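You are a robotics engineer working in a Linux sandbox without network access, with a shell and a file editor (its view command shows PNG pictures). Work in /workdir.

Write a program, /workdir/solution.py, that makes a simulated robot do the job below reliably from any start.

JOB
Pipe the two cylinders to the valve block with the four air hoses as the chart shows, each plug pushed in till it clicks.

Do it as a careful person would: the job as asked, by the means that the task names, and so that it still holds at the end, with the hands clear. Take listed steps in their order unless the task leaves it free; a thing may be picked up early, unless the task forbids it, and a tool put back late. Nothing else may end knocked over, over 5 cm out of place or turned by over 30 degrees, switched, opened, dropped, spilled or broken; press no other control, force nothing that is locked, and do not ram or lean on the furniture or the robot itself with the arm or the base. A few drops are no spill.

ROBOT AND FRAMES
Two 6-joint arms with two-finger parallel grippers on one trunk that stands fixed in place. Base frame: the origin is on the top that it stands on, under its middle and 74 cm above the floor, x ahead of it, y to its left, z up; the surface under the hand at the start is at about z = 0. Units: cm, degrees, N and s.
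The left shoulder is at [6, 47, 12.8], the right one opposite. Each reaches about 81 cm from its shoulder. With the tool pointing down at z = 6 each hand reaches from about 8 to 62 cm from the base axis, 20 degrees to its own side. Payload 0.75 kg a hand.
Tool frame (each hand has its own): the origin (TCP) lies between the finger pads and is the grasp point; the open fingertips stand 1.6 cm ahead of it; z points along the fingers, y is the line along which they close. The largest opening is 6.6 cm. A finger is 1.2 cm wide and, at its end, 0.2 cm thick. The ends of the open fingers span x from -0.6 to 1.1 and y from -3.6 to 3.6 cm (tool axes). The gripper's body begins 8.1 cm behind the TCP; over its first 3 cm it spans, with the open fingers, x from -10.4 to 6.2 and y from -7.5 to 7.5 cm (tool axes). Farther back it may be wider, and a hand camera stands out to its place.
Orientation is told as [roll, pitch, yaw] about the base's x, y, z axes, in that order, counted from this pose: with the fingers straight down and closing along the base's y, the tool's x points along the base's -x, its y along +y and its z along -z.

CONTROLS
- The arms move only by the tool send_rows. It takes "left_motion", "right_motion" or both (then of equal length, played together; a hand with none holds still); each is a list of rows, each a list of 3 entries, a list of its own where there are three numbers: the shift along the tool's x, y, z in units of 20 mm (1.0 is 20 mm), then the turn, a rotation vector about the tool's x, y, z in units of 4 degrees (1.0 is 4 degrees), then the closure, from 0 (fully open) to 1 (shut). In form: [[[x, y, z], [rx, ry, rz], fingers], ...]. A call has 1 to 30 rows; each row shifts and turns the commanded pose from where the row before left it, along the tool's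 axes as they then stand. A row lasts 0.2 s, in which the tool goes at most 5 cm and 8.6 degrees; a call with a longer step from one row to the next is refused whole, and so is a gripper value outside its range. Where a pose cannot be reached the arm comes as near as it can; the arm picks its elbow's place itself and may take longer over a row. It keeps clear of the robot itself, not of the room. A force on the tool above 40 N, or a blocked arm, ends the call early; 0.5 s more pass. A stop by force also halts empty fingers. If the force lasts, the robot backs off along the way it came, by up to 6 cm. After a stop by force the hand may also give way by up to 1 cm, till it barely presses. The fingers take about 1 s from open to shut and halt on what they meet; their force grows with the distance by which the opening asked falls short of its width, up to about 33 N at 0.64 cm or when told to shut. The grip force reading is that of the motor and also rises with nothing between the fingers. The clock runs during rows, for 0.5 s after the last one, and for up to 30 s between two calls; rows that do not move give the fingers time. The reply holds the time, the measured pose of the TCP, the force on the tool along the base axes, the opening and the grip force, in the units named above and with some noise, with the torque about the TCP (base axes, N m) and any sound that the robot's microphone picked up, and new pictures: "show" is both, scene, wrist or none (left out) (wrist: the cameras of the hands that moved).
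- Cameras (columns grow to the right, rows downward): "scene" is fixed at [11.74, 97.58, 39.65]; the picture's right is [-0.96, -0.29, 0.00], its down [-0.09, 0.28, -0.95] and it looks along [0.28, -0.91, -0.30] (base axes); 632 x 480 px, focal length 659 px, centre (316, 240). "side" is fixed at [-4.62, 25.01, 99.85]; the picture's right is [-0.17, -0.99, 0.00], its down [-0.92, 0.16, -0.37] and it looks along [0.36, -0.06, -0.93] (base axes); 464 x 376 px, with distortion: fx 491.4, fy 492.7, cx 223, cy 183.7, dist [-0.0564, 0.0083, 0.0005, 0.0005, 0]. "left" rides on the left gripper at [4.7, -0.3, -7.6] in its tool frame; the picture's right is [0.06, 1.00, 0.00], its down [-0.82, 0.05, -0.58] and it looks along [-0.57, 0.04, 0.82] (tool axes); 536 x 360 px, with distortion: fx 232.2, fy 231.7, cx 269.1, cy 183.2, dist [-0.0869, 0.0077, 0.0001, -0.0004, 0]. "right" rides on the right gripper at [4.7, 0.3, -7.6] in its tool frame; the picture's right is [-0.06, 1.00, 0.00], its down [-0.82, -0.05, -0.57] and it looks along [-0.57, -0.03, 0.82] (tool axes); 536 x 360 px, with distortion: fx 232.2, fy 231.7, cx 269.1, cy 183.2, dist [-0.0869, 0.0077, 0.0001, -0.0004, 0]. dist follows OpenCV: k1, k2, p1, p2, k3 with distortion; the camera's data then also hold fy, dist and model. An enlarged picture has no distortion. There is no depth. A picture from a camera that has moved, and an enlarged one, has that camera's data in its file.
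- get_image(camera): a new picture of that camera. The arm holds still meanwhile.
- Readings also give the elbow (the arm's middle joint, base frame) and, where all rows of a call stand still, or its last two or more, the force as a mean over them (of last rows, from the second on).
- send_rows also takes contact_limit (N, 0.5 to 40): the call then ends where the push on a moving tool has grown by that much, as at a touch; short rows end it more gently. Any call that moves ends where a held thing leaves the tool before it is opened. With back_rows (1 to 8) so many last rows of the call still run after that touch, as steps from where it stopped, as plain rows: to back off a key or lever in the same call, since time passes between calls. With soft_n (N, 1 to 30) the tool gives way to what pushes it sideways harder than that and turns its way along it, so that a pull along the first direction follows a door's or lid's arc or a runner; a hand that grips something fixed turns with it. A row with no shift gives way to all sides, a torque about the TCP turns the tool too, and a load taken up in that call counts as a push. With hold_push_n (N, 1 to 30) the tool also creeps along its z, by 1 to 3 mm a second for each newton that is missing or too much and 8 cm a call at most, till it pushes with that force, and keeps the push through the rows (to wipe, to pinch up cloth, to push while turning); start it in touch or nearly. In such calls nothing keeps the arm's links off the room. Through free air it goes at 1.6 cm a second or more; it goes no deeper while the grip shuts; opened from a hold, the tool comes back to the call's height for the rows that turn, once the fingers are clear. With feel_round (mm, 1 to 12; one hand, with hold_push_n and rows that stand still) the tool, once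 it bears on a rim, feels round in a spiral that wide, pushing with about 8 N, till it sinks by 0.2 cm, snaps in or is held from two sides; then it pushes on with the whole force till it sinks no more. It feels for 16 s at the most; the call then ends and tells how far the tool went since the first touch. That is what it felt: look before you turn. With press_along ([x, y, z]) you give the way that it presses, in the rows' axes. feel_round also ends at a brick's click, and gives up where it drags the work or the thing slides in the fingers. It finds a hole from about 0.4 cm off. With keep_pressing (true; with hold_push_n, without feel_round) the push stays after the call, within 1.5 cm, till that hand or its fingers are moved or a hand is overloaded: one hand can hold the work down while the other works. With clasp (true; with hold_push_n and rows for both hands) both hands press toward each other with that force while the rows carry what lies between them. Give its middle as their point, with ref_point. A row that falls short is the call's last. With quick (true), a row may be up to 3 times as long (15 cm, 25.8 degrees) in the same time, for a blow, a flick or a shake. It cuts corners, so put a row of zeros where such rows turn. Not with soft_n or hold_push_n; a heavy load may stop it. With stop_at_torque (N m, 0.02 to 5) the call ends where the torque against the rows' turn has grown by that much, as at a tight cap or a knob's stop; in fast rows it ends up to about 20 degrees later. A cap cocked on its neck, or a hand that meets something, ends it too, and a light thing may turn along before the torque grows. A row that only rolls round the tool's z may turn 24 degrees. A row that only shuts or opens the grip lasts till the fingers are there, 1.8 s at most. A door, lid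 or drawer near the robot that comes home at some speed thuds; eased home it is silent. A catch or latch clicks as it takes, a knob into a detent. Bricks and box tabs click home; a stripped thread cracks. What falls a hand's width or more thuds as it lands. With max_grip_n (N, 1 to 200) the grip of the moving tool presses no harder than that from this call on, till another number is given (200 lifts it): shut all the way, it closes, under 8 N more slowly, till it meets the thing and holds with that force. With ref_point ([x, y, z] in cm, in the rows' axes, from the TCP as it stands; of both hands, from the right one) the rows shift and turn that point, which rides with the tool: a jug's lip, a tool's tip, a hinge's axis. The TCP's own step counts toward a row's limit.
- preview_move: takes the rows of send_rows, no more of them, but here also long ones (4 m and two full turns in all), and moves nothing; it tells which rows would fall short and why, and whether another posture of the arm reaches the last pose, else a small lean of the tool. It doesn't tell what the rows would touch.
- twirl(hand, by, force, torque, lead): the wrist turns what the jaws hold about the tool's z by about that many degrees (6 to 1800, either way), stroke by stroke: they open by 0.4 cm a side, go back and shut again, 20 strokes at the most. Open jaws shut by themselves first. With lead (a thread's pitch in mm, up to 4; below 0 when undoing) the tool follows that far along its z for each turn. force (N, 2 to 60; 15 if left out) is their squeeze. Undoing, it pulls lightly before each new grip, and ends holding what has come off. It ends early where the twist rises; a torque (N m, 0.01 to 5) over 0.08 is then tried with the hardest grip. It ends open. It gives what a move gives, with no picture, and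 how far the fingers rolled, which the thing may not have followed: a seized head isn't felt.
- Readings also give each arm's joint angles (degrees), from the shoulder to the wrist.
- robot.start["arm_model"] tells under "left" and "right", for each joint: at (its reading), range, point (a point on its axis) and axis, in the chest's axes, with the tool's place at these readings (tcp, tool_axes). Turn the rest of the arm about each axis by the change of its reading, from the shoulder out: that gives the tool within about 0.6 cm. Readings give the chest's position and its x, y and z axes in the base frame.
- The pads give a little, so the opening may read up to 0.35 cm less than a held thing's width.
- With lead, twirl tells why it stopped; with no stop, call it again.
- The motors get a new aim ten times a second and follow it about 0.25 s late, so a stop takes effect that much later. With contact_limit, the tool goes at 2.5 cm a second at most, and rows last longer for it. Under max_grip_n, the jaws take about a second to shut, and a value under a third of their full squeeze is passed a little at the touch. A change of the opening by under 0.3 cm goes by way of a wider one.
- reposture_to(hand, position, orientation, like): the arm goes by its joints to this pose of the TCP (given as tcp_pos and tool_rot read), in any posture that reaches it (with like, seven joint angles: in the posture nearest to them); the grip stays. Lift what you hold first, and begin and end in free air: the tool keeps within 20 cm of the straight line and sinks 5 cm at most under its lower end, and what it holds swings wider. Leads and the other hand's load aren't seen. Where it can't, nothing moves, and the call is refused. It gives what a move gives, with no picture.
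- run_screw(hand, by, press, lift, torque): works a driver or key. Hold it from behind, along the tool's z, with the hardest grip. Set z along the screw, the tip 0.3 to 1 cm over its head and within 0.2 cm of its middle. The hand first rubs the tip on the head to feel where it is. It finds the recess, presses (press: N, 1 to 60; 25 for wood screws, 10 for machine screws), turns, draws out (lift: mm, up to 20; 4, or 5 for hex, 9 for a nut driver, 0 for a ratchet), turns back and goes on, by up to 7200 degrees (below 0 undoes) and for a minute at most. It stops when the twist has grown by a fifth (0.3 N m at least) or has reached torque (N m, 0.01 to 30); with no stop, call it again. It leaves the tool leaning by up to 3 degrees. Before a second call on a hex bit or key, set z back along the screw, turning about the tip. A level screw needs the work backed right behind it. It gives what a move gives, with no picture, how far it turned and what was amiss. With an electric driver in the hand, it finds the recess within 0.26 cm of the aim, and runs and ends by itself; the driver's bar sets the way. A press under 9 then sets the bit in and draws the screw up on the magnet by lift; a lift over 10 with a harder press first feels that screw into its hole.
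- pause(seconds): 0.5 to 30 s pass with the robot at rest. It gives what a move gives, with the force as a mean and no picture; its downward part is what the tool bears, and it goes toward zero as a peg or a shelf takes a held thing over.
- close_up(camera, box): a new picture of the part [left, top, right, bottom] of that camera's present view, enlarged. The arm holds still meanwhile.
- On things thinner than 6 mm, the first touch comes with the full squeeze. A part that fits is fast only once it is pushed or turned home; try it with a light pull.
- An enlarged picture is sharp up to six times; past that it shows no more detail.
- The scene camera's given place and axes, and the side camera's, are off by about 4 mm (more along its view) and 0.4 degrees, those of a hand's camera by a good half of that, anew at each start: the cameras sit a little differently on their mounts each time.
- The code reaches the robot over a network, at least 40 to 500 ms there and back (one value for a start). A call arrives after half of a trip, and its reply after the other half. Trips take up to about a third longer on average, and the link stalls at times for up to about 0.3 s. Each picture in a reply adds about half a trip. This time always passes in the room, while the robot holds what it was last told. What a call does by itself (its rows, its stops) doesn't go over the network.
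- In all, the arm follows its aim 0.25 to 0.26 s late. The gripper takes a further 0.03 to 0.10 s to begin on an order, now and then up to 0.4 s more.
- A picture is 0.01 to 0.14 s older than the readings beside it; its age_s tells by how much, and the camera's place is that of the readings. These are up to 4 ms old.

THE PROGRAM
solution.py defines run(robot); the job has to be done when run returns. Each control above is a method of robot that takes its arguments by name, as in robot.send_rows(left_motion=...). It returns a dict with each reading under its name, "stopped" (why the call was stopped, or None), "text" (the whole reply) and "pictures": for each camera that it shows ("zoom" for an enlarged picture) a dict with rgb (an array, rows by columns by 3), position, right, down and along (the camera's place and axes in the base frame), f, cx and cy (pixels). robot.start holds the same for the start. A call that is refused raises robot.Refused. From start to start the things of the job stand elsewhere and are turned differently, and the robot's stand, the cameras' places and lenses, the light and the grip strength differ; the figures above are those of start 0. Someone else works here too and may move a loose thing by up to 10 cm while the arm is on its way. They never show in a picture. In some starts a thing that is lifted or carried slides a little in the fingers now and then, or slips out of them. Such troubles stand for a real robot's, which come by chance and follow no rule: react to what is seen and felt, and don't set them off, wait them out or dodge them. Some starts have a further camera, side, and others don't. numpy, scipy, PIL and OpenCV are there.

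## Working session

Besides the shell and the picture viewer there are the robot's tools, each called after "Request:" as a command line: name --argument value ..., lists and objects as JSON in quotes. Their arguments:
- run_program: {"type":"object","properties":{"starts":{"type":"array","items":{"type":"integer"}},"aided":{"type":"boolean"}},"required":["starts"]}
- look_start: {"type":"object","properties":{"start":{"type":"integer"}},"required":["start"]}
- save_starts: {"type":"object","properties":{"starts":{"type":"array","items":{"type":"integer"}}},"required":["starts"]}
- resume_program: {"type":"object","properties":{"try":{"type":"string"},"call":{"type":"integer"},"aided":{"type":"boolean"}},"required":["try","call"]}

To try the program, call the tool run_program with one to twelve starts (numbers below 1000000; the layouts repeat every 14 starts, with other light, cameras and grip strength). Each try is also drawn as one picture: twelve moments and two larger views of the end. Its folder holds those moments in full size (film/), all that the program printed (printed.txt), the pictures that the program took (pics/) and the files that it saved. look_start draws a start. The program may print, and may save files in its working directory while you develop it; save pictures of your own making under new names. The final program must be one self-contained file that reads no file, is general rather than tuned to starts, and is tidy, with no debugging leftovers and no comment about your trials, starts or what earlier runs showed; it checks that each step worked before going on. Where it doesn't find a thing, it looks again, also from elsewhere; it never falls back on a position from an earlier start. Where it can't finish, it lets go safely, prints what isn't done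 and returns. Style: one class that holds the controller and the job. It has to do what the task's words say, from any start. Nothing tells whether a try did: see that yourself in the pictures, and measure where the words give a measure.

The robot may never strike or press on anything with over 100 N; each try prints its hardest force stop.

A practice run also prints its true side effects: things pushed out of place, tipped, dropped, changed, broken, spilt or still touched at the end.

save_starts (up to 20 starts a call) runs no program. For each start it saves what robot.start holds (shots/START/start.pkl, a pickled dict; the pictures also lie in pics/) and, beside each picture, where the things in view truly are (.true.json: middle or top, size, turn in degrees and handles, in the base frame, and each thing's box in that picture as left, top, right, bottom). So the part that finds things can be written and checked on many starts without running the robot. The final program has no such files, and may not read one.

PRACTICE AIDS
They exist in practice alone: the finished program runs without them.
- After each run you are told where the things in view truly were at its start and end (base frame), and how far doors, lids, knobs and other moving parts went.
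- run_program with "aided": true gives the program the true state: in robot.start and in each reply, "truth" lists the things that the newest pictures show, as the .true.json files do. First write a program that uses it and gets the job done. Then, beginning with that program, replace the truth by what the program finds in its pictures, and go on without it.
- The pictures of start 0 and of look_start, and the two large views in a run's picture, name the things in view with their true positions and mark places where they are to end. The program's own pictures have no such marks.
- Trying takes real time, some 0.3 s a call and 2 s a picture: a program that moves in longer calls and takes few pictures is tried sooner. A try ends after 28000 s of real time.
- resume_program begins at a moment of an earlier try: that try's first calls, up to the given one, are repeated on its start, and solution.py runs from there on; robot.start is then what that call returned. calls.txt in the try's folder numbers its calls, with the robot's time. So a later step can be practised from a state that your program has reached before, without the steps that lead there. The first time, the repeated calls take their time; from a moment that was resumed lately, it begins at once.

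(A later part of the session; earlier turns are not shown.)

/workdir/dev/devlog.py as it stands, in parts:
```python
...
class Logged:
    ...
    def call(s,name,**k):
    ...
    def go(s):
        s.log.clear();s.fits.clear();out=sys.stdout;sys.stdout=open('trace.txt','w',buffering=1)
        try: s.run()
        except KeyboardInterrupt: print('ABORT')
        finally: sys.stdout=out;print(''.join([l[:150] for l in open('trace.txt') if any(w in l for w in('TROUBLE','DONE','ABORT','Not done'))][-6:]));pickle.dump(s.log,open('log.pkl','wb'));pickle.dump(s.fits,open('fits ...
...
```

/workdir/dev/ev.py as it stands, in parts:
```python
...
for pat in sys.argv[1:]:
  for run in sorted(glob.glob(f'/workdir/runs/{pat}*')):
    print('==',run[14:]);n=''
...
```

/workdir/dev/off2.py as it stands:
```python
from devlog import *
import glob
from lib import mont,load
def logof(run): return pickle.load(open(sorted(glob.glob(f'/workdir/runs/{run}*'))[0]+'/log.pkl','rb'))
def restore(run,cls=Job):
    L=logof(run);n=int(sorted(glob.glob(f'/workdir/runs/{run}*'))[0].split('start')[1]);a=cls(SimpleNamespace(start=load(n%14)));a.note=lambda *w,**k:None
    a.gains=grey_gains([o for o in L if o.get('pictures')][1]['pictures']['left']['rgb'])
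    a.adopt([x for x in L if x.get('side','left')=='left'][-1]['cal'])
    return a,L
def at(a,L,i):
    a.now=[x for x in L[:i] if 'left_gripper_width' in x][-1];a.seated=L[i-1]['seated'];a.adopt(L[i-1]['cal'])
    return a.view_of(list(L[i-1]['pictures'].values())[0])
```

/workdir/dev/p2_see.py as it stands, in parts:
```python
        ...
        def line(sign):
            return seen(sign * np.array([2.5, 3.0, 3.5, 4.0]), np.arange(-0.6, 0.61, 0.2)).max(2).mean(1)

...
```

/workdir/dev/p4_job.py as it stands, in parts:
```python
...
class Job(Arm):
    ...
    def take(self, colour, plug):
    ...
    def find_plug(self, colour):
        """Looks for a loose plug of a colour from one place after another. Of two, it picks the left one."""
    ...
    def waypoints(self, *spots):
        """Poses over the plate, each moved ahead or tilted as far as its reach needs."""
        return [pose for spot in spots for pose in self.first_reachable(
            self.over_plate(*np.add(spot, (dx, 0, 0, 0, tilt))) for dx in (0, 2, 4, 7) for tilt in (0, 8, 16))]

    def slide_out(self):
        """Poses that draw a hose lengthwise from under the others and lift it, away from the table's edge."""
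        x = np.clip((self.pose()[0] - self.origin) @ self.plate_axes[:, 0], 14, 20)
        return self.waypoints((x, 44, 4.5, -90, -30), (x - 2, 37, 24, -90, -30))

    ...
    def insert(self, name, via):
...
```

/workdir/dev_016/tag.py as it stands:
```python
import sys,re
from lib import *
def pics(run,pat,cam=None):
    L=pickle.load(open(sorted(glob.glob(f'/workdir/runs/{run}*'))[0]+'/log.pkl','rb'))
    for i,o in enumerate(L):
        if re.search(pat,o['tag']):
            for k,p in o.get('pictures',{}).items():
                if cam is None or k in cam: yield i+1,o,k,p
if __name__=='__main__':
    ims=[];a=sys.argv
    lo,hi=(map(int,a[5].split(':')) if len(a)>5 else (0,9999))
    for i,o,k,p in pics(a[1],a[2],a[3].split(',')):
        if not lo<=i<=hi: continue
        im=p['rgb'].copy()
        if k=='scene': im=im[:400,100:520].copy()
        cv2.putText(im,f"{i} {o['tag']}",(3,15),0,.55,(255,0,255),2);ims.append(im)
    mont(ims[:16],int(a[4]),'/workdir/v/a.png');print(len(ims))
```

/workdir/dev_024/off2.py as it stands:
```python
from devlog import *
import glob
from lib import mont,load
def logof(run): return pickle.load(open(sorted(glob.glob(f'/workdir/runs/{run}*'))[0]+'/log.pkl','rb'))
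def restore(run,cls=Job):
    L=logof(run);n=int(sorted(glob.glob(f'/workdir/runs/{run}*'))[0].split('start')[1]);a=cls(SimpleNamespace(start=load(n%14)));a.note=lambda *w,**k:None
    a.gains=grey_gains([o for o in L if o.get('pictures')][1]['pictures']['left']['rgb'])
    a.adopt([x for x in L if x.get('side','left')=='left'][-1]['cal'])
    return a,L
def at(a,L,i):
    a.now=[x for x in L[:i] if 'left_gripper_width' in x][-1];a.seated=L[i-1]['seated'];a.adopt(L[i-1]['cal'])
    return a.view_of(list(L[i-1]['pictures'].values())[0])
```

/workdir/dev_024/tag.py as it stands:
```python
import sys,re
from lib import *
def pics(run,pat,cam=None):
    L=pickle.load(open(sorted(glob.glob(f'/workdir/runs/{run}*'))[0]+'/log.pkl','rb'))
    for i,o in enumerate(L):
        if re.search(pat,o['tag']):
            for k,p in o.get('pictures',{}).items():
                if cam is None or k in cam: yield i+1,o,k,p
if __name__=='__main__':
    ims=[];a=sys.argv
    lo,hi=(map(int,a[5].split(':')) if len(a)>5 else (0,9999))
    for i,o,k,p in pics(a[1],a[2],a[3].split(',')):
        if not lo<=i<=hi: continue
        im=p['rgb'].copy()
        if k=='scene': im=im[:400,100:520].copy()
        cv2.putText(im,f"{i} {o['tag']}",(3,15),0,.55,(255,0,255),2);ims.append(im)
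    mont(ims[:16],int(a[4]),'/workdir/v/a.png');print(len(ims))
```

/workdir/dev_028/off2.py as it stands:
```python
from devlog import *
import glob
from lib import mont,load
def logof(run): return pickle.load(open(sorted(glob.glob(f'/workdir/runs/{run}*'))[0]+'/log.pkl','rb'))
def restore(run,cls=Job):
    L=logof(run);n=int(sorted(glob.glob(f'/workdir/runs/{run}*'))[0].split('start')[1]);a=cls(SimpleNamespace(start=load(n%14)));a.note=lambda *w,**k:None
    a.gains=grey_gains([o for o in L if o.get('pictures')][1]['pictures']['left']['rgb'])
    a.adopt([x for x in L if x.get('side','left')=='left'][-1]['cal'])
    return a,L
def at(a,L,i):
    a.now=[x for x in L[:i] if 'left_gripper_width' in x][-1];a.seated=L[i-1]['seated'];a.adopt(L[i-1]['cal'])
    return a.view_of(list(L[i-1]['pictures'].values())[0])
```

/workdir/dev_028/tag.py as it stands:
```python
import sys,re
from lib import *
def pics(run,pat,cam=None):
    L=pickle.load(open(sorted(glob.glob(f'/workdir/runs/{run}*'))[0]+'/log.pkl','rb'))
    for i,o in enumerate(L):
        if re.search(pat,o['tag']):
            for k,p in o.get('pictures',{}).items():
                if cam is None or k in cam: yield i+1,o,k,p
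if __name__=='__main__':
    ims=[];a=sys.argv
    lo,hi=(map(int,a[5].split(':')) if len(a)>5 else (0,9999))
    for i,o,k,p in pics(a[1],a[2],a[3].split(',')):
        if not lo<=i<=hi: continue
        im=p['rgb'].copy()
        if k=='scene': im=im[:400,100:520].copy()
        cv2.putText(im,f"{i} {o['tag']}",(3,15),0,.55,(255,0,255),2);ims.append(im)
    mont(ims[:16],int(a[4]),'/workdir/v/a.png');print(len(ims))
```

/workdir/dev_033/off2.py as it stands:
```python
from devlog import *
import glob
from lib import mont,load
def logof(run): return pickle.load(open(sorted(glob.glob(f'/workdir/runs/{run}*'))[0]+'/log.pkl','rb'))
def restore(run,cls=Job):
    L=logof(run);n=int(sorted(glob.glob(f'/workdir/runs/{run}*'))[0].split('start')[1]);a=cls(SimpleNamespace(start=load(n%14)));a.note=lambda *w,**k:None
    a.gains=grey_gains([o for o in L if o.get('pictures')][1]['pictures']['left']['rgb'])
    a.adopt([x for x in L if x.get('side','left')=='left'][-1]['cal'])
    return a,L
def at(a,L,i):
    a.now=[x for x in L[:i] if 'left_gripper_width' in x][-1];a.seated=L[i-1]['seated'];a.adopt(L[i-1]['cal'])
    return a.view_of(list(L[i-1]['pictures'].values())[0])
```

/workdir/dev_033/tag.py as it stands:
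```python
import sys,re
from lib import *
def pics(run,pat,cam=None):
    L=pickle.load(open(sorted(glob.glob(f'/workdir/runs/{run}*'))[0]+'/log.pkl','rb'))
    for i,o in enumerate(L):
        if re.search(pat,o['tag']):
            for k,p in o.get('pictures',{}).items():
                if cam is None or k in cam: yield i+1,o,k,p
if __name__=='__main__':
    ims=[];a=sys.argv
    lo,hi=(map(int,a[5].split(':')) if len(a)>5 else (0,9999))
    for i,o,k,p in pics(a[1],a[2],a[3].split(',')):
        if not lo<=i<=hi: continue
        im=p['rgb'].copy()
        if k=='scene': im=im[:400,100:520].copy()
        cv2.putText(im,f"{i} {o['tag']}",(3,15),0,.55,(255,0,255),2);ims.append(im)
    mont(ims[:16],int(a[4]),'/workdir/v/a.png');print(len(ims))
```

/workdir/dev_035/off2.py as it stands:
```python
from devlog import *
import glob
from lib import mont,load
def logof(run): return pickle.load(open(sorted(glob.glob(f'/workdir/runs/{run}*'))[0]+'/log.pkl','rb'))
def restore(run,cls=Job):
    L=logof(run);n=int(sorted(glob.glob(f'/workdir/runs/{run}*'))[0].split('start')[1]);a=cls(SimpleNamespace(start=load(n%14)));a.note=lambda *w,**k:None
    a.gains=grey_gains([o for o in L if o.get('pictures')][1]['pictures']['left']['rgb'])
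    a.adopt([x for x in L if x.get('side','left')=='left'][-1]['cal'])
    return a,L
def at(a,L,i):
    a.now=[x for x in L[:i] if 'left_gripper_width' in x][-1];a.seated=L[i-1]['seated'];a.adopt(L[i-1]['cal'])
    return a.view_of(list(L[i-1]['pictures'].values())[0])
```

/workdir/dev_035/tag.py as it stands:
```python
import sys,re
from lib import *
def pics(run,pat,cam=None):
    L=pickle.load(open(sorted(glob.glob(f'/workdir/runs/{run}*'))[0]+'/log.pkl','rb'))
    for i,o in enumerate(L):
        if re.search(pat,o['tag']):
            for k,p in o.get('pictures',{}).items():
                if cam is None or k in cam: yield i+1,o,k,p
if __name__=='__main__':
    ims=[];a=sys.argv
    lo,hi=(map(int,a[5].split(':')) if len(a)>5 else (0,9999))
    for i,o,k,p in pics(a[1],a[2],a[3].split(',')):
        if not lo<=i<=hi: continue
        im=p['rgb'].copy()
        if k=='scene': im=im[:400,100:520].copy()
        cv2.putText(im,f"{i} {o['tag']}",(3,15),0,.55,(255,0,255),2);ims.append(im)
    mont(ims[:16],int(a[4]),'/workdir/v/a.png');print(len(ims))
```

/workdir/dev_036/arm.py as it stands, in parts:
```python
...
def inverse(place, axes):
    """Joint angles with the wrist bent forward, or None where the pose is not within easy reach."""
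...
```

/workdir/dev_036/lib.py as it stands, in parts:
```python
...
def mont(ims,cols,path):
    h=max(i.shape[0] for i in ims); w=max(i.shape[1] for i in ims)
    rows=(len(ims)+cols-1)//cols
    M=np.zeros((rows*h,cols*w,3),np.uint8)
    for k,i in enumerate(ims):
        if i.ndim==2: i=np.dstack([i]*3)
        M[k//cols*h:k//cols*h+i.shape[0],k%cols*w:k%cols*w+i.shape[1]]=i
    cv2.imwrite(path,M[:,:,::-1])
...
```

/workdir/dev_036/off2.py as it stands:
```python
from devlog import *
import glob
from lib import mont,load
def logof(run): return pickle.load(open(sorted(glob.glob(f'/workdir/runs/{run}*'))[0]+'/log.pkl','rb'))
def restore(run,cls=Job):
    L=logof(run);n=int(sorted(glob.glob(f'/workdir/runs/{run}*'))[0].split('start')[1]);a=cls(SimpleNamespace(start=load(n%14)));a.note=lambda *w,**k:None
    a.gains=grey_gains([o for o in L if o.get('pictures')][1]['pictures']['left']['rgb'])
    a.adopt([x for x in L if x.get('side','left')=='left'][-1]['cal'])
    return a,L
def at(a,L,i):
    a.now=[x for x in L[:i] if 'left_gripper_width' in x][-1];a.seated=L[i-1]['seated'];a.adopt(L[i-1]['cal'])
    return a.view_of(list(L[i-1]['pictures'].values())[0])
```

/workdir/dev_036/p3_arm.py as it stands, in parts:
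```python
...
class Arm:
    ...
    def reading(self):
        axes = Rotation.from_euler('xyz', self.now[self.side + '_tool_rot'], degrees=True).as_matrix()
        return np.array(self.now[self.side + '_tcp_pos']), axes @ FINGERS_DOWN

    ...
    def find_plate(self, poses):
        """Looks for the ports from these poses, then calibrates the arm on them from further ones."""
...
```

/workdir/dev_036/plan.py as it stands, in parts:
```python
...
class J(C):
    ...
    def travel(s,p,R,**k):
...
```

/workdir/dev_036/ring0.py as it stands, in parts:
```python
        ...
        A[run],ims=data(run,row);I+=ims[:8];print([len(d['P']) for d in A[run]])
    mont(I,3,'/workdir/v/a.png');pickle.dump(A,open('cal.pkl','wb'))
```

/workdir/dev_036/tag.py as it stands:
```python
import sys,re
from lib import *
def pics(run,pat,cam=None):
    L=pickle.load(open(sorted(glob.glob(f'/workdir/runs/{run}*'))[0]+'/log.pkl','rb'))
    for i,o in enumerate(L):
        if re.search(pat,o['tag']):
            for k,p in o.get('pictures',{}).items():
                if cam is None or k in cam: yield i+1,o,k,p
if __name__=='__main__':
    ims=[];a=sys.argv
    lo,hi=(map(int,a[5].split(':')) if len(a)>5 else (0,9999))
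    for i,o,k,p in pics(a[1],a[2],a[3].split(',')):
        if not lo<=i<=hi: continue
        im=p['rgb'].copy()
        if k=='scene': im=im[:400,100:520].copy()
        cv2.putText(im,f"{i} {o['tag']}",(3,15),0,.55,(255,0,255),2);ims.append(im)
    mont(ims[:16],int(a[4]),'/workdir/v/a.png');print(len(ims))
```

View /workdir/runs/037_start26/film.png

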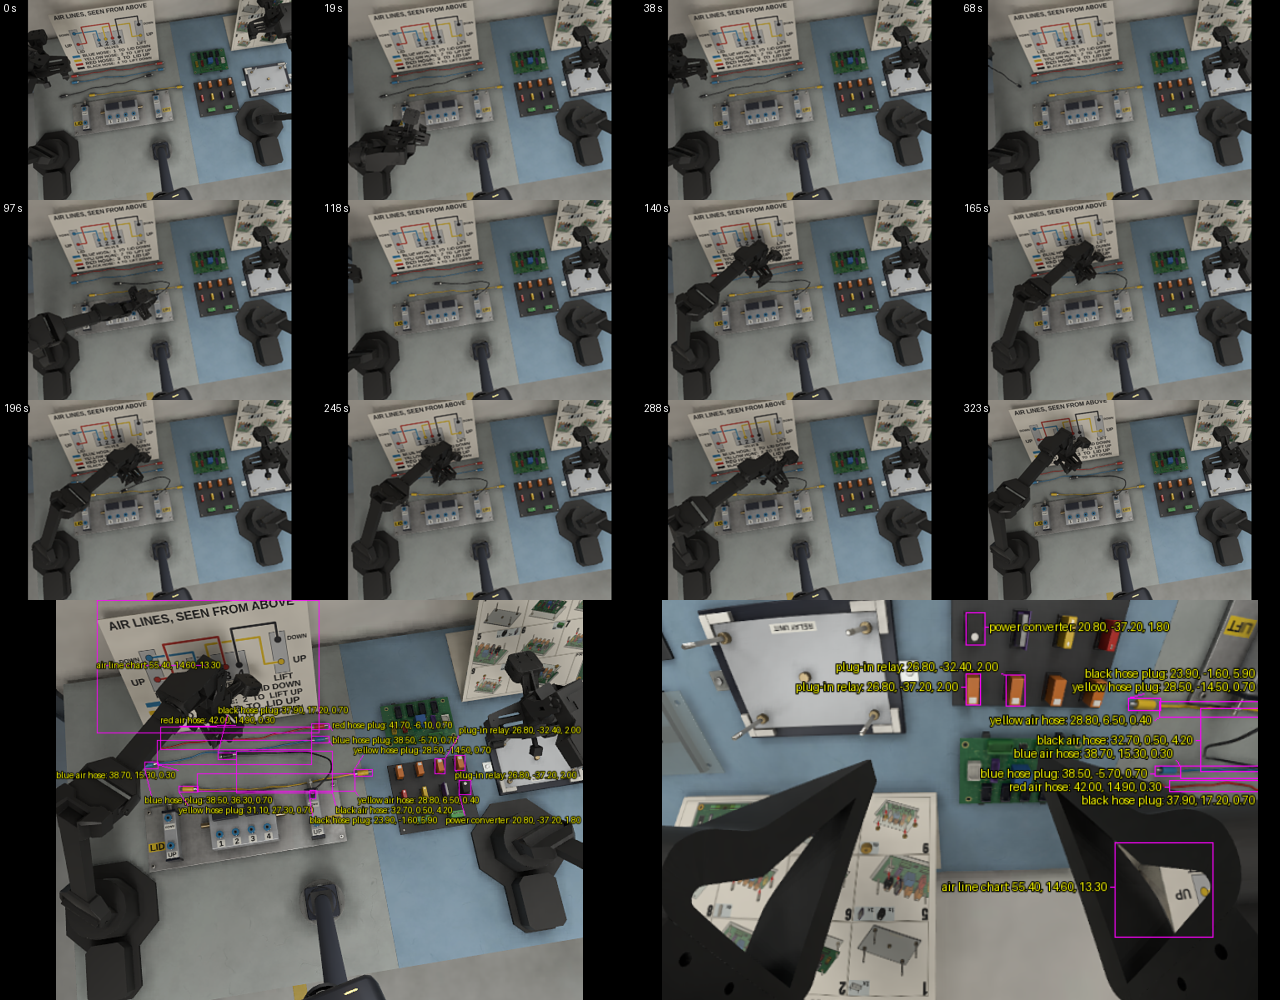

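```bash
cd /workdir/dev; python3 - <<'E'
from off2 import *
a,L=restore('037_start26')
for i in (35,36,37,38,40,42,43,44,46,49,52,53,54,56,58,62,64,66,69):
    o=L[i-1]
    if 'left_tcp_pos' not in o: continue
    a.now=o
    print(i,o['tag'],o['left_joint angles'],a.inverse(*a.reading()).round(0),len(o['args'].get('left_motion',[])))
    ex=[l for l in o['text'].split('\n') if not l.startswith(('left_','right_','time','chest','left joints'))]
    if ex: print('     ',' | '.join(ex)[:400])
E
grep -h "> entry LIFT" ../runs/03[67]*/trace.txt | sort | cut -c1-80 | awk '{print $3,$4,$NF}' | sort | uniq -c
```

```text
36 insert<connect [0.6, 0.9, 0.0, 131.7, -31.5, 48.3, -58.7] [  1.   1. 132. -32.  48. -59.] 30
37 insert<connect [20.4, -18.8, 0.0, 82.2, -12.0, 102.2, 43.5] [ 20. -19.  82. -12. 102.  44.] 30
38 insert<connect [88.8, 9.0, 0.0, 111.1, -76.2, 45.4, 102.9] [ 89.   9. 111. -76.  45. 103.] 27
40 insert<connect [70.9, 5.1, 0.0, 123.1, -170.0, 7.6, 169.4] [  71.    5.  123. -170.    8.  170.] 14
      left hand out of reach, approached as far as the arm can: row 7 (row 7: joint 4, 6 at its end (1 is at the shoulder); short by 0.7 cm and 4.0 degrees)
42 creep<insert [70.9, 7.1, 0.0, 123.1, -170.5, 7.8, 170.0] [  71.    7.  123. -171.    8.  170.] 1
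43 creep<insert [70.8, 9.4, 0.0, 122.7, -170.4, 7.9, 169.9] [  71.    9.  123. -171.    8.  170.] 1
44 creep<insert [70.7, 11.9, 0.0, 121.5, -170.6, 7.8, 170.2] [  71.   12.  121. -170.    8.  170.] 1
46 creep<insert [70.3, 13.9, 0.0, 121.0, -170.8, 7.8, 170.4] [  70.   14.  121. -171.    8.  171.] 1
49 enter<insert [70.6, 15.8, 0.0, 122.1, -172.4, 12.0, 171.0] [  71.   16.  122. -172.   12.  171.] 5
      left hand out of reach, approached as far as the arm can: row 5 (row 5: joint 4, 6 at its end (1 is at the shoulder); short by 0.0 cm and 0.0 degrees) | the left tool went since the first touch: [-0.1, 0.13, -0.67] | heard: snap | stopped in row 5 (left hand): it sank and bears again, or is held from two sides; the commanded pose is now the measured one
52 release<insert [70.7, 8.4, 0.0, 127.9, -169.9, 10.1, 168.8] [  71.    8.  128. -170.   10.  169.] 3
53 release<insert [70.1, -3.4, 0.0, 121.8, -172.5, -4.3, 171.9] [ 70.  -3. 122.   9.   4. -10.] 3
54 find_plug<connect [67.3, -8.1, 0.0, 121.8, -175.4, -12.6, 175.3] [ 67.  -8. 122.   5.  12.  -5.] 15
      left hand out of reach, approached as far as the arm can: row 2 (row 2: joint 4, 6 at its end (1 is at the shoulder); short by 2.8 cm and 6.0 degrees)
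56 close_in<find_plug [67.3, -6.7, 0.0, 119.6, -169.5, -16.0, 174.8] [ 67.  -7. 120.  10.  16.  -5.] 20
      left hand out of reach, approached as far as the arm can: row 2 (row 2: joint 6 at its end (1 is at the shoulder); short by 1.2 cm and 6.0 degrees)
58 close_in<find_plug [66.9, -6.3, 0.0, 117.1, -167.0, -19.3, 174.9] [ 67.  -6. 117.  13.  19.  -5.] 19
      left hand out of reach, approached as far as the arm can: row 1 (row 1: joint 6 at its end (1 is at the shoulder); short by 1.2 cm and 3.0 degrees)
62 close_in<find_plug [69.7, 9.8, 0.0, 94.7, -175.3, -38.3, 140.8] [ 70.  10.  95.   5.  38. -39.] 26
      left hand out of reach, approached as far as the arm can: row 8 (row 8: joint 4 at its end (1 is at the shoulder); short by 0.6 cm and 3.0 degrees)
64 find_plug<connect [4.3, -20.8, 0.0, 104.4, -175.3, -92.8, 175.1] [  4. -21. 104.   5.  93.  -5.] 20
      left hand out of reach, approached as far as the arm can: row 19 (row 19: joint 4, 6 at its end (1 is at the shoulder); short by 0.9 cm and 4.0 degrees)
66 close_in<find_plug [11.1, -17.2, 0.0, 105.1, -175.4, -92.7, 170.0] [ 11. -17. 105.   5.  93. -10.] 16
      left hand out of reach, approached as far as the arm can: row 3 (row 3: joint 4 at its end (1 is at the shoulder); short by 1.9 cm and 7.0 degrees)
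69 take<connect [14.2, -16.2, 0.0, 106.8, -175.4, -91.4, 167.6] [ 14. -16. 107.   5.  91. -12.] 30
      left hand out of reach, approached as far as the arm can: row 3 (row 3: joint 4 at its end (1 is at the shoulder); short by 1.0 cm and 4.0 degrees)
      1 LIFT DOWN -115)
      3 LIFT DOWN -25)
     17 LIFT DOWN -30)
      6 LIFT DOWN -35)
      3 LIFT UP -110)
      3 LIFT UP -115)
      6 LIFT UP -25)
      2 LIFT UP -30)
      6 LIFT UP -35)
      4 LIFT UP -40)
      5 LIFT UP -45)
      4 LIFT UP -60)
```

```bash
cd /workdir/dev; cat > tl.py <<'E'
# first survey picture after each first end was seated
from off2 import *
import os
ims=[]
for pat in sys.argv[2:]:
  for run in sorted(glob.glob(f'/workdir/runs/{pat}*')):
    run=os.path.basename(run);L=logof(run);done=set()
    for i,o in enumerate(L):
        if not o.get('pictures') or not o['tag'].startswith('find_plug'): continue
        for port,c in o['seated'].items():
            if port in done: continue
            done.add(port)
            if port in sys.argv[1].split(','):
                im=o['pictures']['left']['rgb'][::-1,::-1].copy();im=np.clip(im*(150/np.percentile(im,70)),0,255).astype(np.uint8)
                cv2.putText(im,f'{run} {i+1} {port}',(3,15),0,.55,(255,0,255),2);ims.append(im)
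mont(ims,3,'/workdir/v/a.png')
E
python3 tl.py "1,LID UP" 037
```

```text
(no output)
```

View /workdir/v/a.png

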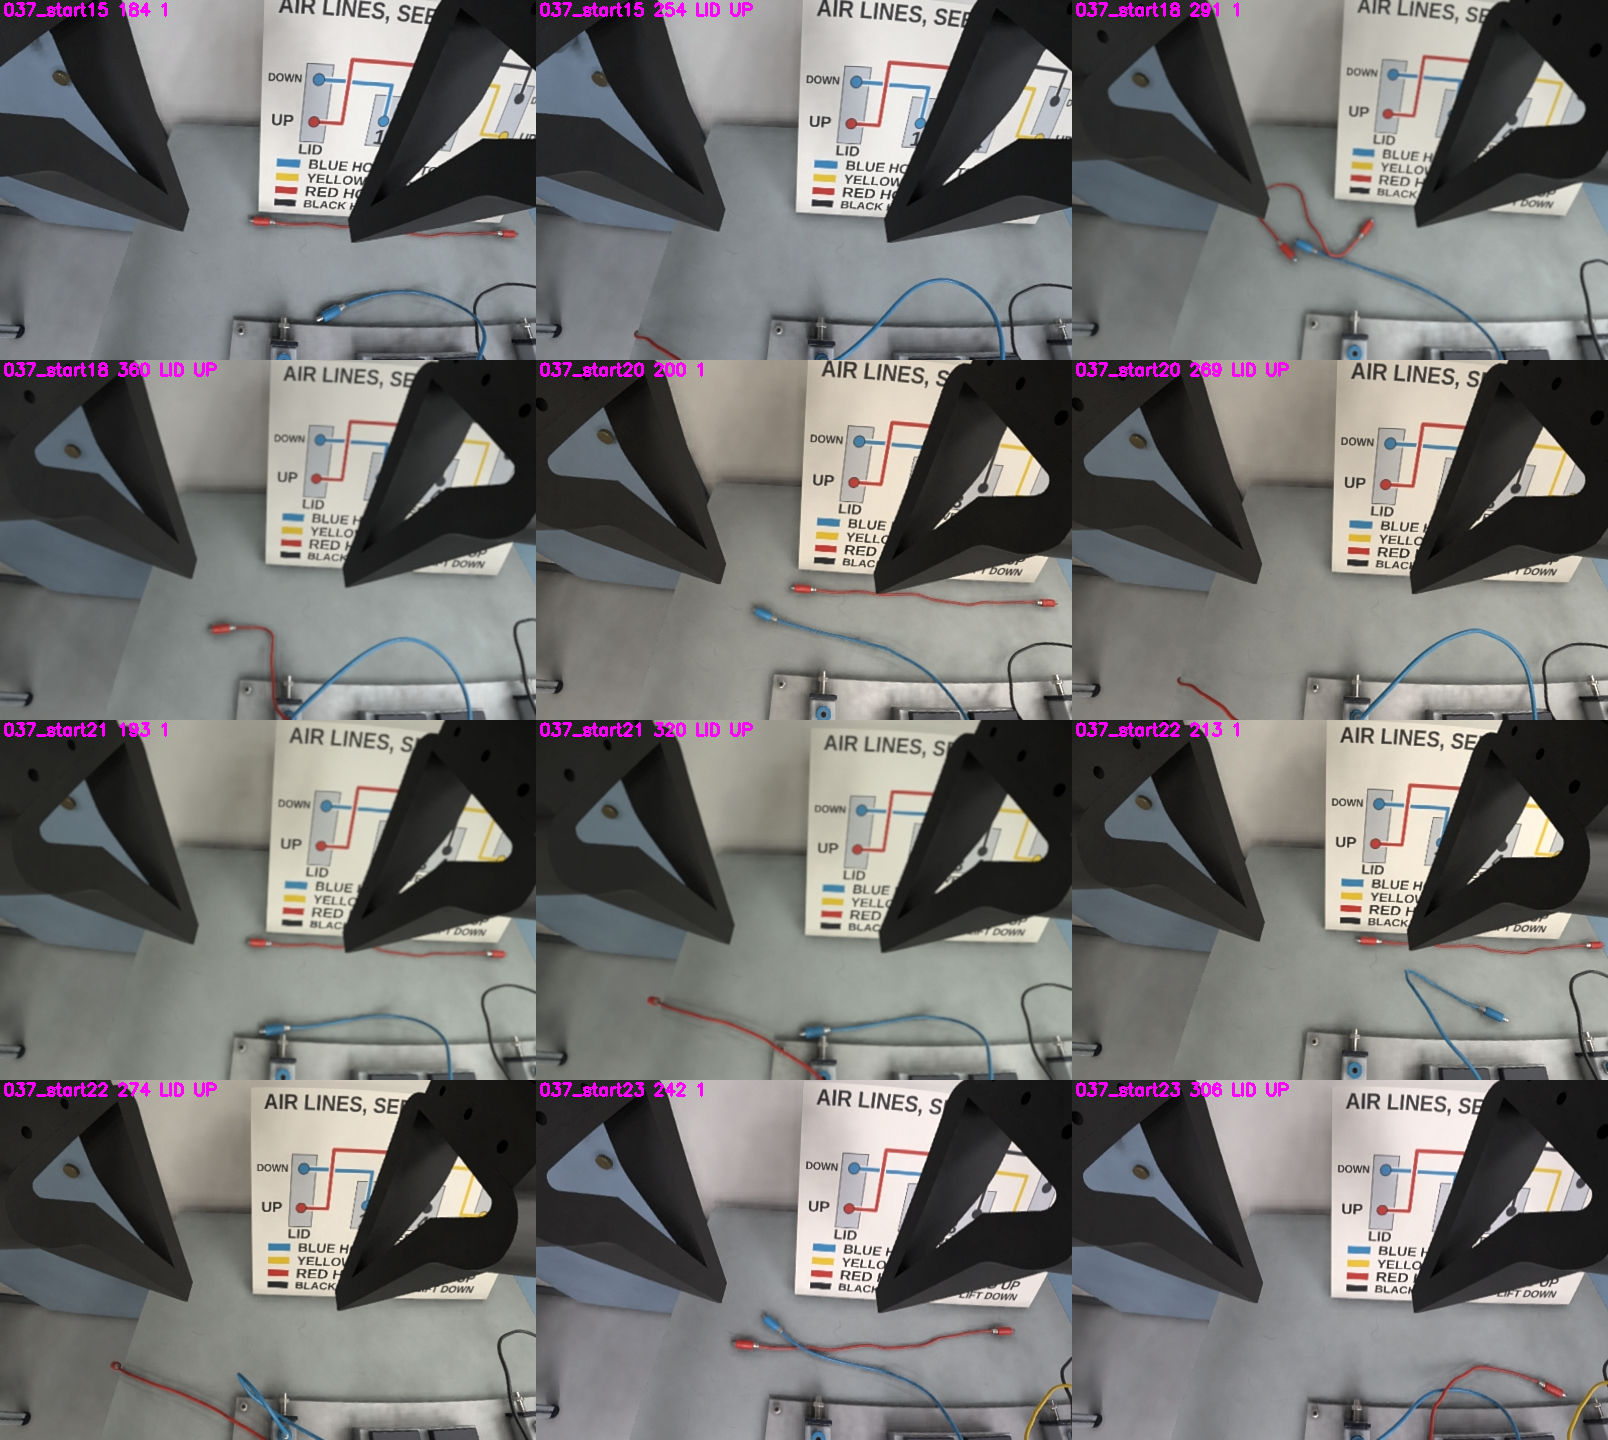

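```bash
cd /workdir/dev; cat > exp_swing.py <<'E'
from devlog import *
class E(X):
    def snap(s,colour):
        for cam in ('scene','side'):
            if cam in s.robot.start['pictures']:
                o=s.call('get_image',camera=cam)
                print('   TAIL',cam,[((np.array(t['centre'])-s.origin).round(0),t['tilt']) for t in o['truth'] if t['name']==colour+' hose plug'])
    def run(s):
        s.other.line(np.array([25, -40, 25.0]), FINGERS_DOWN)
        s.find_plate((np.array([x, y, 30.0]), FINGERS_DOWN) for x, y in PLATE_SPOTS)
        s.wanted=dict(zip(PORTS,('blue','yellow','red','black','blue','red','black','yellow')))
        s.wanted['LID UP']='black'
        for name in ('2','LID UP'):
            c=s.wanted[name];s.take(c,s.find_plug(c))
            s.travel(*s.slide_out()[:1]);s.snap(c)
            for w in s.waypoints((15,37,24,-90,-30),(15,28,39,-20,20),(25,31,37,5,22),(20,30,26,10,22),(11,26,20,15,25)):
                s.travel(w);s.snap(c)
            s.insert(name,[]);s.snap(c)
E
cat > ../solution.py <<'E'
import sys; sys.path.insert(0,'/workdir/dev')
from exp_swing import *
def run(robot): E(robot).go()
E
python3 -c "import exp_swing"
```

```text
(no output)
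```

Request:
run_program --starts '[0,5]' --aided true

```text
start 0: the program ran to its end; ended at 172 s after 125 calls; force stops 0; side effects: none; picture: runs/038_start0/film.png
truly, at the start (base frame, cm): blue air hose middle [42.6, 6.4, 0.3]; blue hose plug middle [43.2, 27.4, 0.6], turned 179.0 degrees; blue hose plug middle [42.2, -14.5, 0.6], turned 0.0 degrees; yellow air hose middle [38.0, 21.1, 0.3]; yellow hose plug middle [39.2, 42.0, 0.6], turned -4.0 degrees; yellow hose plug middle [36.8, 0.2, 0.6], turned 177.0 degrees; red air hose middle [48.9, 21.5, 0.4]; red hose plug middle [51.7, 42.2, 0.7], turned -12.0 degrees; red hose plug middle [46.3, 0.8, 0.6], turned 175.0 degrees; black air hose middle [41.3, 12.7, 0.5]; black hose plug middle [40.7, 33.6, 0.6], turned -180.0 degrees; black hose plug middle [45.4, -7.7, 0.6], turned 19.0 degrees; air line chart middle [58.2, 15.1, 13.3], turned -90.0 degrees; plug-in relay middle [31.8, -22.8, 2.0], turned -90.0 degrees; red fuse middle [25.8, -22.8, 1.9], turned -90.0 degrees; terminal plug middle [19.8, -26.0, 1.7], turned -90.0 degrees
truly, at the end (base frame, cm): blue air hose middle [41.5, 14.2, 0.3]; blue hose plug middle [44.6, 34.8, 0.7], turned -19.0 degrees; blue hose plug middle [42.0, -6.7, 0.7], turned -175.0 degrees; yellow air hose middle [35.4, 24.1, 4.1]; yellow hose plug middle [23.3, 16.7, 5.9], turned -17.0 degrees; yellow hose plug middle [45.2, 40.8, 0.7], turned -18.0 degrees; red air hose middle [48.4, 21.5, 0.4]; red hose plug middle [46.8, 41.6, 1.3], turned 81.0 degrees; red hose plug middle [46.3, 0.9, 0.7], turned 176.0 degrees; black air hose middle [33.5, 33.6, 4.1]; black hose plug middle [22.6, 31.5, 5.9], turned -106.0 degrees; black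 hose plug middle [49.4, 44.8, 0.7], turned -57.0 degrees; power converter middle [25.8, -37.2, 1.8], turned -90.0 degrees; plug-in relay middle [31.8, -37.2, 2.0], turned -90.0 degrees; logic card middle [25.8, -32.4, 2.3], turned -90.0 degrees; terminal plug middle [19.8, -34.0, 1.7], turned -90.0 degrees

start 5: the program ran to its end; ended at 162 s after 119 calls; force stops 0; side effects: none; picture: runs/038_start5/film.png
truly, at the start (base frame, cm): blue air hose middle [47.0, 8.8, 0.4]; blue hose plug middle [42.5, 29.0, 0.6], turned -158.0 degrees; blue hose plug middle [52.3, -11.0, 0.7], turned 14.0 degrees; yellow air hose middle [36.9, 22.0, 0.3]; yellow hose plug middle [37.1, 43.0, 0.6], turned -1.0 degrees; yellow hose plug middle [36.5, 1.0, 0.6], turned 179.0 degrees; red air hose middle [46.2, 20.1, 0.3]; red hose plug middle [45.8, 41.0, 0.6], turned 2.0 degrees; red hose plug middle [46.4, -0.9, 0.6], turned -179.0 degrees; black air hose middle [40.4, 20.5, 0.3]; black hose plug middle [40.6, 41.4, 0.7], turned 179.0 degrees; black hose plug middle [40.1, -0.5, 0.7], turned -1.0 degrees; plug-in relay middle [31.8, -37.2, 2.0], turned -90.0 degrees; relay unit chassis middle [30.3, -56.0, 4.1], turned -90.0 degrees; plug-in relay middle [31.8, -32.4, 2.0], turned -90.0 degrees; power converter middle [25.8, -37.2, 1.8], turned -90.0 degrees
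truly, at the end (base frame, cm): blue air hose middle [47.0, 8.8, 0.4]; blue hose plug middle [42.5, 29.0, 0.7], turned -158.0 degrees; blue hose plug middle [52.3, -11.0, 0.8], turned 16.0 degrees; yellow air hose middle [32.5, 24.6, 3.7]; yellow hose plug middle [23.3, 16.7, 5.9], turned -14.0 degrees; yellow hose plug middle [34.3, 42.9, 0.7], turned 7.0 degrees; red air hose middle [46.2, 20.1, 0.3]; red hose plug middle [46.4, 41.1, 0.7], turned 176.0 degrees; red hose plug middle [46.5, -0.9, 0.7], turned -178.0 degrees; black air hose middle [33.4, 30.4, 3.6]; black hose plug middle [22.6, 31.5, 5.9], turned -109.0 degrees; black hose plug middle [48.6, 41.3, 0.8], turned -40.0 degrees; power converter middle [25.8, -37.2, 1.8], turned -90.0 degrees; plug-in relay middle [31.8, -37.2, 2.0], turned -90.0 degrees; logic card middle [25.8, -32.4, 2.3], turned -90.0 degrees; terminal plug middle [19.8, -34.0, 1.7], turned -90.0 degrees
```

```bash
cd /workdir; grep TAIL runs/038_start0/trace.txt | cut -c1-140; grep TAIL runs/038_start5/trace.txt | cut -c1-140; cd dev; python3 - <<'E'
from tag import *
ims=[p['rgb'][::1,:480] for i,o,k,p in pics('038_start0','snap',['scene'])]
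ims=[cv2.resize(i,None,fx=.75,fy=.75,interpolation=cv2.INTER_AREA) for i in ims]
mont([i for k,i in enumerate(ims) if k%7>1],5,'/workdir/v/a.png')
E
```

```text
   TAIL scene [(array([15., 44.,  4.]), 88), (array([14.,  2.,  1.]), 90)]
   TAIL side [(array([15., 44.,  4.]), 88), (array([14.,  2.,  1.]), 90)]
   TAIL scene [(array([14., 37., 23.]), 89), (array([14.,  5.,  1.]), 89)]
   TAIL side [(array([14., 37., 23.]), 89), (array([14.,  5.,  1.]), 90)]
   TAIL scene [(array([14., 28., 38.]), 39), (array([25., 29.,  4.]), 8)]
   TAIL side [(array([14., 28., 38.]), 39), (array([17., 19.,  4.]), 10)]
   TAIL scene [(array([24., 30., 36.]), 37), (array([33., 30.,  2.]), 5)]
   TAIL side [(array([24., 30., 36.]), 37), (array([33., 30.,  2.]), 1)]
   TAIL scene [(array([19., 30., 25.]), 37), (array([34., 29.,  1.]), 65)]
   TAIL side [(array([19., 30., 25.]), 37), (array([34., 29.,  1.]), 65)]
   TAIL scene [(array([11., 25., 19.]), 33), (array([34., 28.,  1.]), 65)]
   TAIL side [(array([11., 25., 19.]), 33), (array([34., 28.,  1.]), 65)]
   TAIL scene [(array([-1.,  1.,  6.]), 4), (array([20., 17.,  1.]), 90)]
   TAIL side [(array([-1.,  1.,  6.]), 4), (array([20., 17.,  1.]), 90)]
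   TAIL scene [(array([17., 44.,  3.]), 86), (array([19.,  2.,  1.]), 89)]
   TAIL side [(array([17., 44.,  3.]), 86), (array([19.,  2.,  1.]), 89)]
   TAIL scene [(array([14., 37., 23.]), 88), (array([18.,  4.,  1.]), 79)]
   TAIL side [(array([14., 37., 23.]), 88), (array([18.,  4.,  1.]), 79)]
   TAIL scene [(array([14., 27., 38.]), 38), (array([17., 16.,  5.]), 14)]
   TAIL side [(array([14., 27., 38.]), 38), (array([21., 33.,  4.]), 15)]
   TAIL scene [(array([24., 30., 36.]), 36), (array([31., 28.,  2.]), 7)]
   TAIL side [(array([24., 30., 36.]), 36), (array([31., 28.,  2.]), 9)]
   TAIL scene [(array([20., 30., 25.]), 36), (array([33., 29.,  1.]), 65)]
   TAIL side [(array([20., 30., 25.]), 36), (array([33., 29.,  1.]), 65)]
   TAIL scene [(array([10., 26., 19.]), 33), (array([32., 25.,  1.]), 90)]
   TAIL side [(array([10., 26., 19.]), 33), (array([32., 25.,  1.]), 90)]
   TAIL scene [(array([-1., 16.,  6.]), 4), (array([25., 29.,  1.]), 86)]
   TAIL side [(array([-1., 16.,  6.]), 4), (array([25., 29.,  1.]), 86)]
   TAIL scene [(array([15., 45.,  3.]), 87), (array([14.,  3.,  1.]), 90)]
   TAIL side [(array([15., 45.,  3.]), 87), (array([14.,  3.,  1.]), 90)]
   TAIL scene [(array([16., 39., 23.]), 89), (array([14.,  6.,  1.]), 90)]
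   TAIL side [(array([16., 39., 23.]), 89), (array([14.,  6.,  1.]), 90)]
   TAIL scene [(array([16., 29., 38.]), 39), (array([28., 26.,  4.]), 5)]
   TAIL side [(array([16., 29., 38.]), 39), (array([20., 25.,  4.]), 6)]
   TAIL scene [(array([26., 32., 36.]), 37), (array([37., 33.,  2.]), 10)]
   TAIL side [(array([26., 32., 36.]), 37), (array([35., 32.,  2.]), 6)]
   TAIL scene [(array([21., 31., 25.]), 36), (array([36., 30.,  1.]), 65)]
   TAIL side [(array([21., 31., 25.]), 36), (array([36., 30.,  1.]), 65)]
   TAIL scene [(array([12., 27., 19.]), 33), (array([40., 44., -1.]), 47)]
   TAIL side [(array([12., 27., 19.]), 33)]
   TAIL scene [(array([1., 3., 6.]), 4), (array([12., 29.,  1.]), 90)]
   TAIL side [(array([1., 3., 6.]), 4), (array([12., 29.,  1.]), 90)]
   TAIL scene [(array([18., 45.,  3.]), 88), (array([18.,  4.,  1.]), 90)]
   TAIL side [(array([18., 45.,  3.]), 88), (array([18.,  4.,  1.]), 90)]
   TAIL scene [(array([16., 39., 23.]), 89), (array([18.,  6.,  1.]), 90)]
   TAIL side [(array([16., 39., 23.]), 89), (array([18.,  6.,  1.]), 90)]
   TAIL scene [(array([16., 29., 38.]), 39), (array([23., 24.,  4.]), 3)]
   TAIL side [(array([16., 29., 38.]), 39), (array([22., 26.,  4.]), 3)]
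   TAIL scene [(array([26., 32., 36.]), 37), (array([35., 33.,  2.]), 4)]
   TAIL side [(array([26., 32., 36.]), 37), (array([35., 33.,  2.]), 5)]
   TAIL scene [(array([21., 31., 25.]), 37), (array([36., 32.,  1.]), 66)]
   TAIL side [(array([21., 31., 25.]), 37), (array([36., 32.,  1.]), 66)]
   TAIL scene [(array([12., 27., 19.]), 33), (array([36., 40.,  1.]), 90)]
   TAIL side [(array([12., 27., 19.]), 33), (array([36., 40.,  1.]), 90)]
   TAIL scene [(array([ 0., 17.,  6.]), 4), (array([26., 27.,  1.]), 83)]
   TAIL side [(array([ 0., 17.,  6.]), 4), (array([26., 27.,  1.]), 83)]
```

View /workdir/v/a.png

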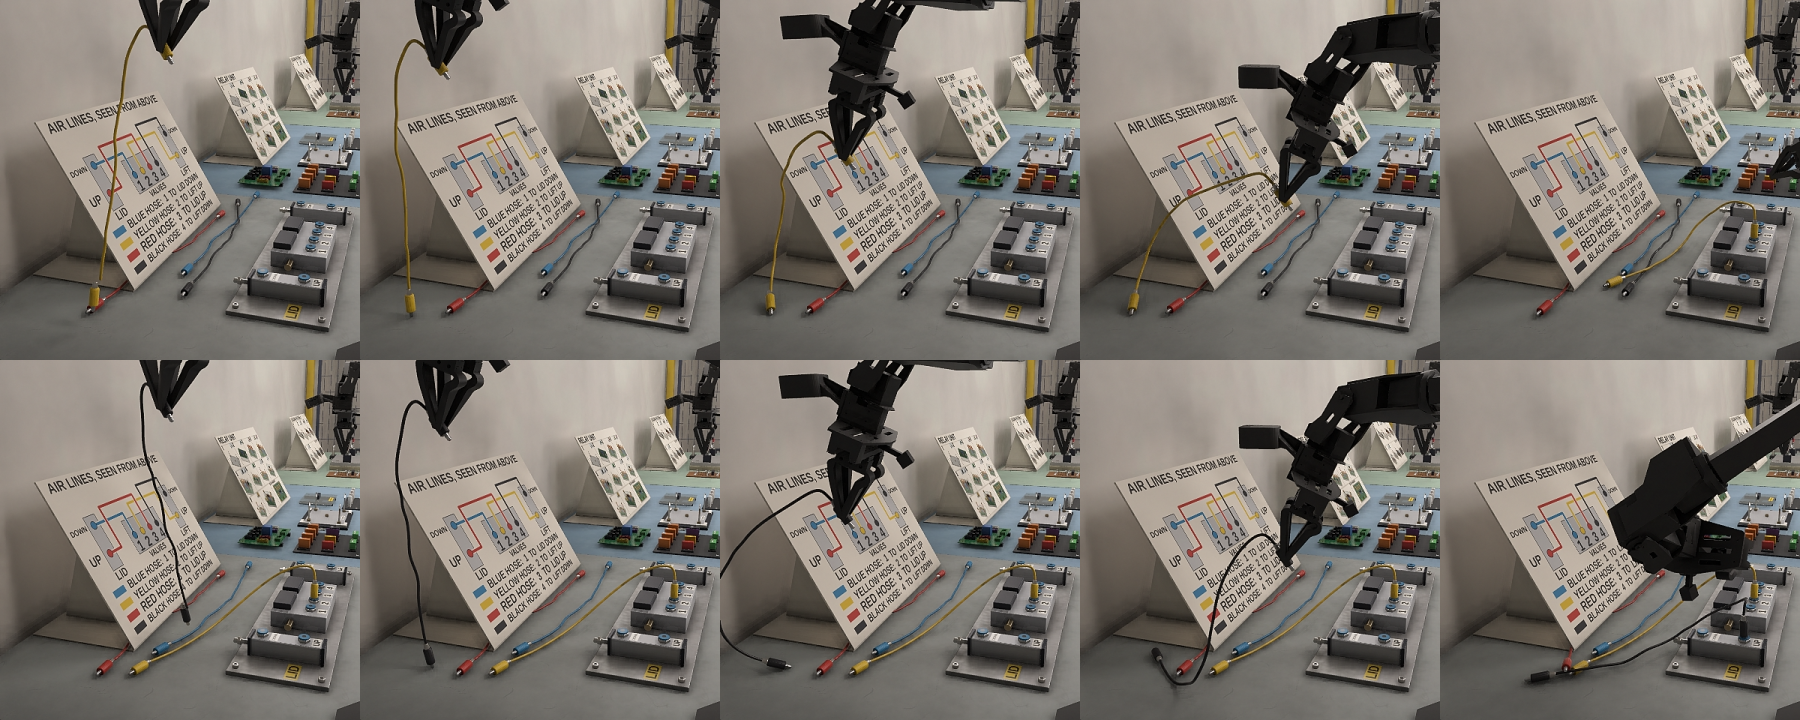

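```bash
cd /workdir/dev; python3 - <<'E'
from off2 import *
import os
for run in sorted(glob.glob('/workdir/runs/03[567]*')):
    run=os.path.basename(run)
    if run=='037_start26' or not os.path.exists(f'/workdir/runs/{run}/log.pkl'): continue
    L=logof(run);q=np.array([o['left_joint angles'] for o in L if 'left_joint angles' in o])
    print(run,'min q5',q[:,5].min(),'q4',q[:,4].min(),q[:,4].max(),'q6',q[:,6].min(),q[:,6].max())
    for i,o in enumerate(L):
        for l in o['text'].split('\n'):
            if 'out of reach' in l or 'short' in l or 'clear of' in l: print('  ',i+1,o['tag'],l[:200])
E
grep -h -B1 -A0 "not held well" ../runs/037*/trace.txt | cut -c1-150; grep -h "sh \[" ../runs/037*/trace.txt | sed 's/.*sh \[//;s/\]//' | awk '{if($1>0.2||$2>0.04)print}' | sort | uniq -c | sort -k2 -n | tail -30; grep -h "> entry LIFT UP" ../runs/037_start{15,20}/trace.txt
```

```text
035_start0 min q5 43.9 q4 -68.3 27.1 q6 -68.1 132.9
035_start10 min q5 46.7 q4 -72.2 25.9 q6 -78.4 126.0
   42 lead<hold_chart right hand out of reach, approached as far as the arm can: row 1 (row 1: joint 2 at its end (1 is at the shoulder); short by 2.0 cm and 1.0 degrees)
035_start11 min q5 29.9 q4 -68.2 45.8 q6 -81.6 123.0
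035_start4 min q5 41.3 q4 -68.4 26.9 q6 -70.6 121.4
035_start5 min q5 63.4 q4 -76.1 19.1 q6 -2.4 110.9
036_start14 min q5 39.5 q4 -103.3 62.2 q6 -150.8 140.9
036_start15 min q5 21.7 q4 -116.8 27.9 q6 -63.4 150.3
036_start16 min q5 34.0 q4 -104.6 61.8 q6 -143.1 137.3
036_start17 min q5 36.7 q4 -99.6 63.4 q6 -145.1 145.2
036_start18 min q5 21.1 q4 -107.4 43.7 q6 -133.5 176.0
   390 part_hoses<close_in left hand out of reach, approached as far as the arm can: row 4 (row 4: joint 6 at its end (1 is at the shoulder); short by 0.8 cm and 6.0 degrees)
036_start19 min q5 63.7 q4 -76.5 19.1 q6 -2.4 111.2
036_start20 min q5 24.7 q4 -124.0 23.3 q6 -63.9 153.7
037_start15 min q5 25.1 q4 -83.2 85.3 q6 -169.1 154.1
037_start18 min q5 39.1 q4 -87.9 61.6 q6 -149.7 135.2
037_start20 min q5 23.5 q4 -92.6 83.1 q6 -151.7 157.7
037_start21 min q5 25.9 q4 -101.4 62.4 q6 -150.3 134.8
037_start22 min q5 23.1 q4 -92.2 66.0 q6 -154.6 154.0
   287 find_plug<connect left hand out of reach, approached as far as the arm can: row 9 (row 9: the arm is stretched; short by 0.7 cm and 1.0 degrees)
037_start23 min q5 37.1 q4 -112.4 62.3 q6 -145.3 152.3
    > held [0.08 0.01 0.17] 59.8 0.4 0.47 sh [0.1  0.12]
    > TROUBLE the plug is not held well
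      1 -0.2  nan
      1 0.02  nan
      1 0.1  0.12
    > entry LIFT UP (6.090133628091525, -110)
    > entry LIFT UP (6.090133628091525, -110)
    > entry LIFT UP (5.816893385924865, -110)
    > entry LIFT UP (6.715098052193887, -115)
    > entry LIFT UP (6.715098052193887, -115)
    > entry LIFT UP (6.739453618548859, -115)
```

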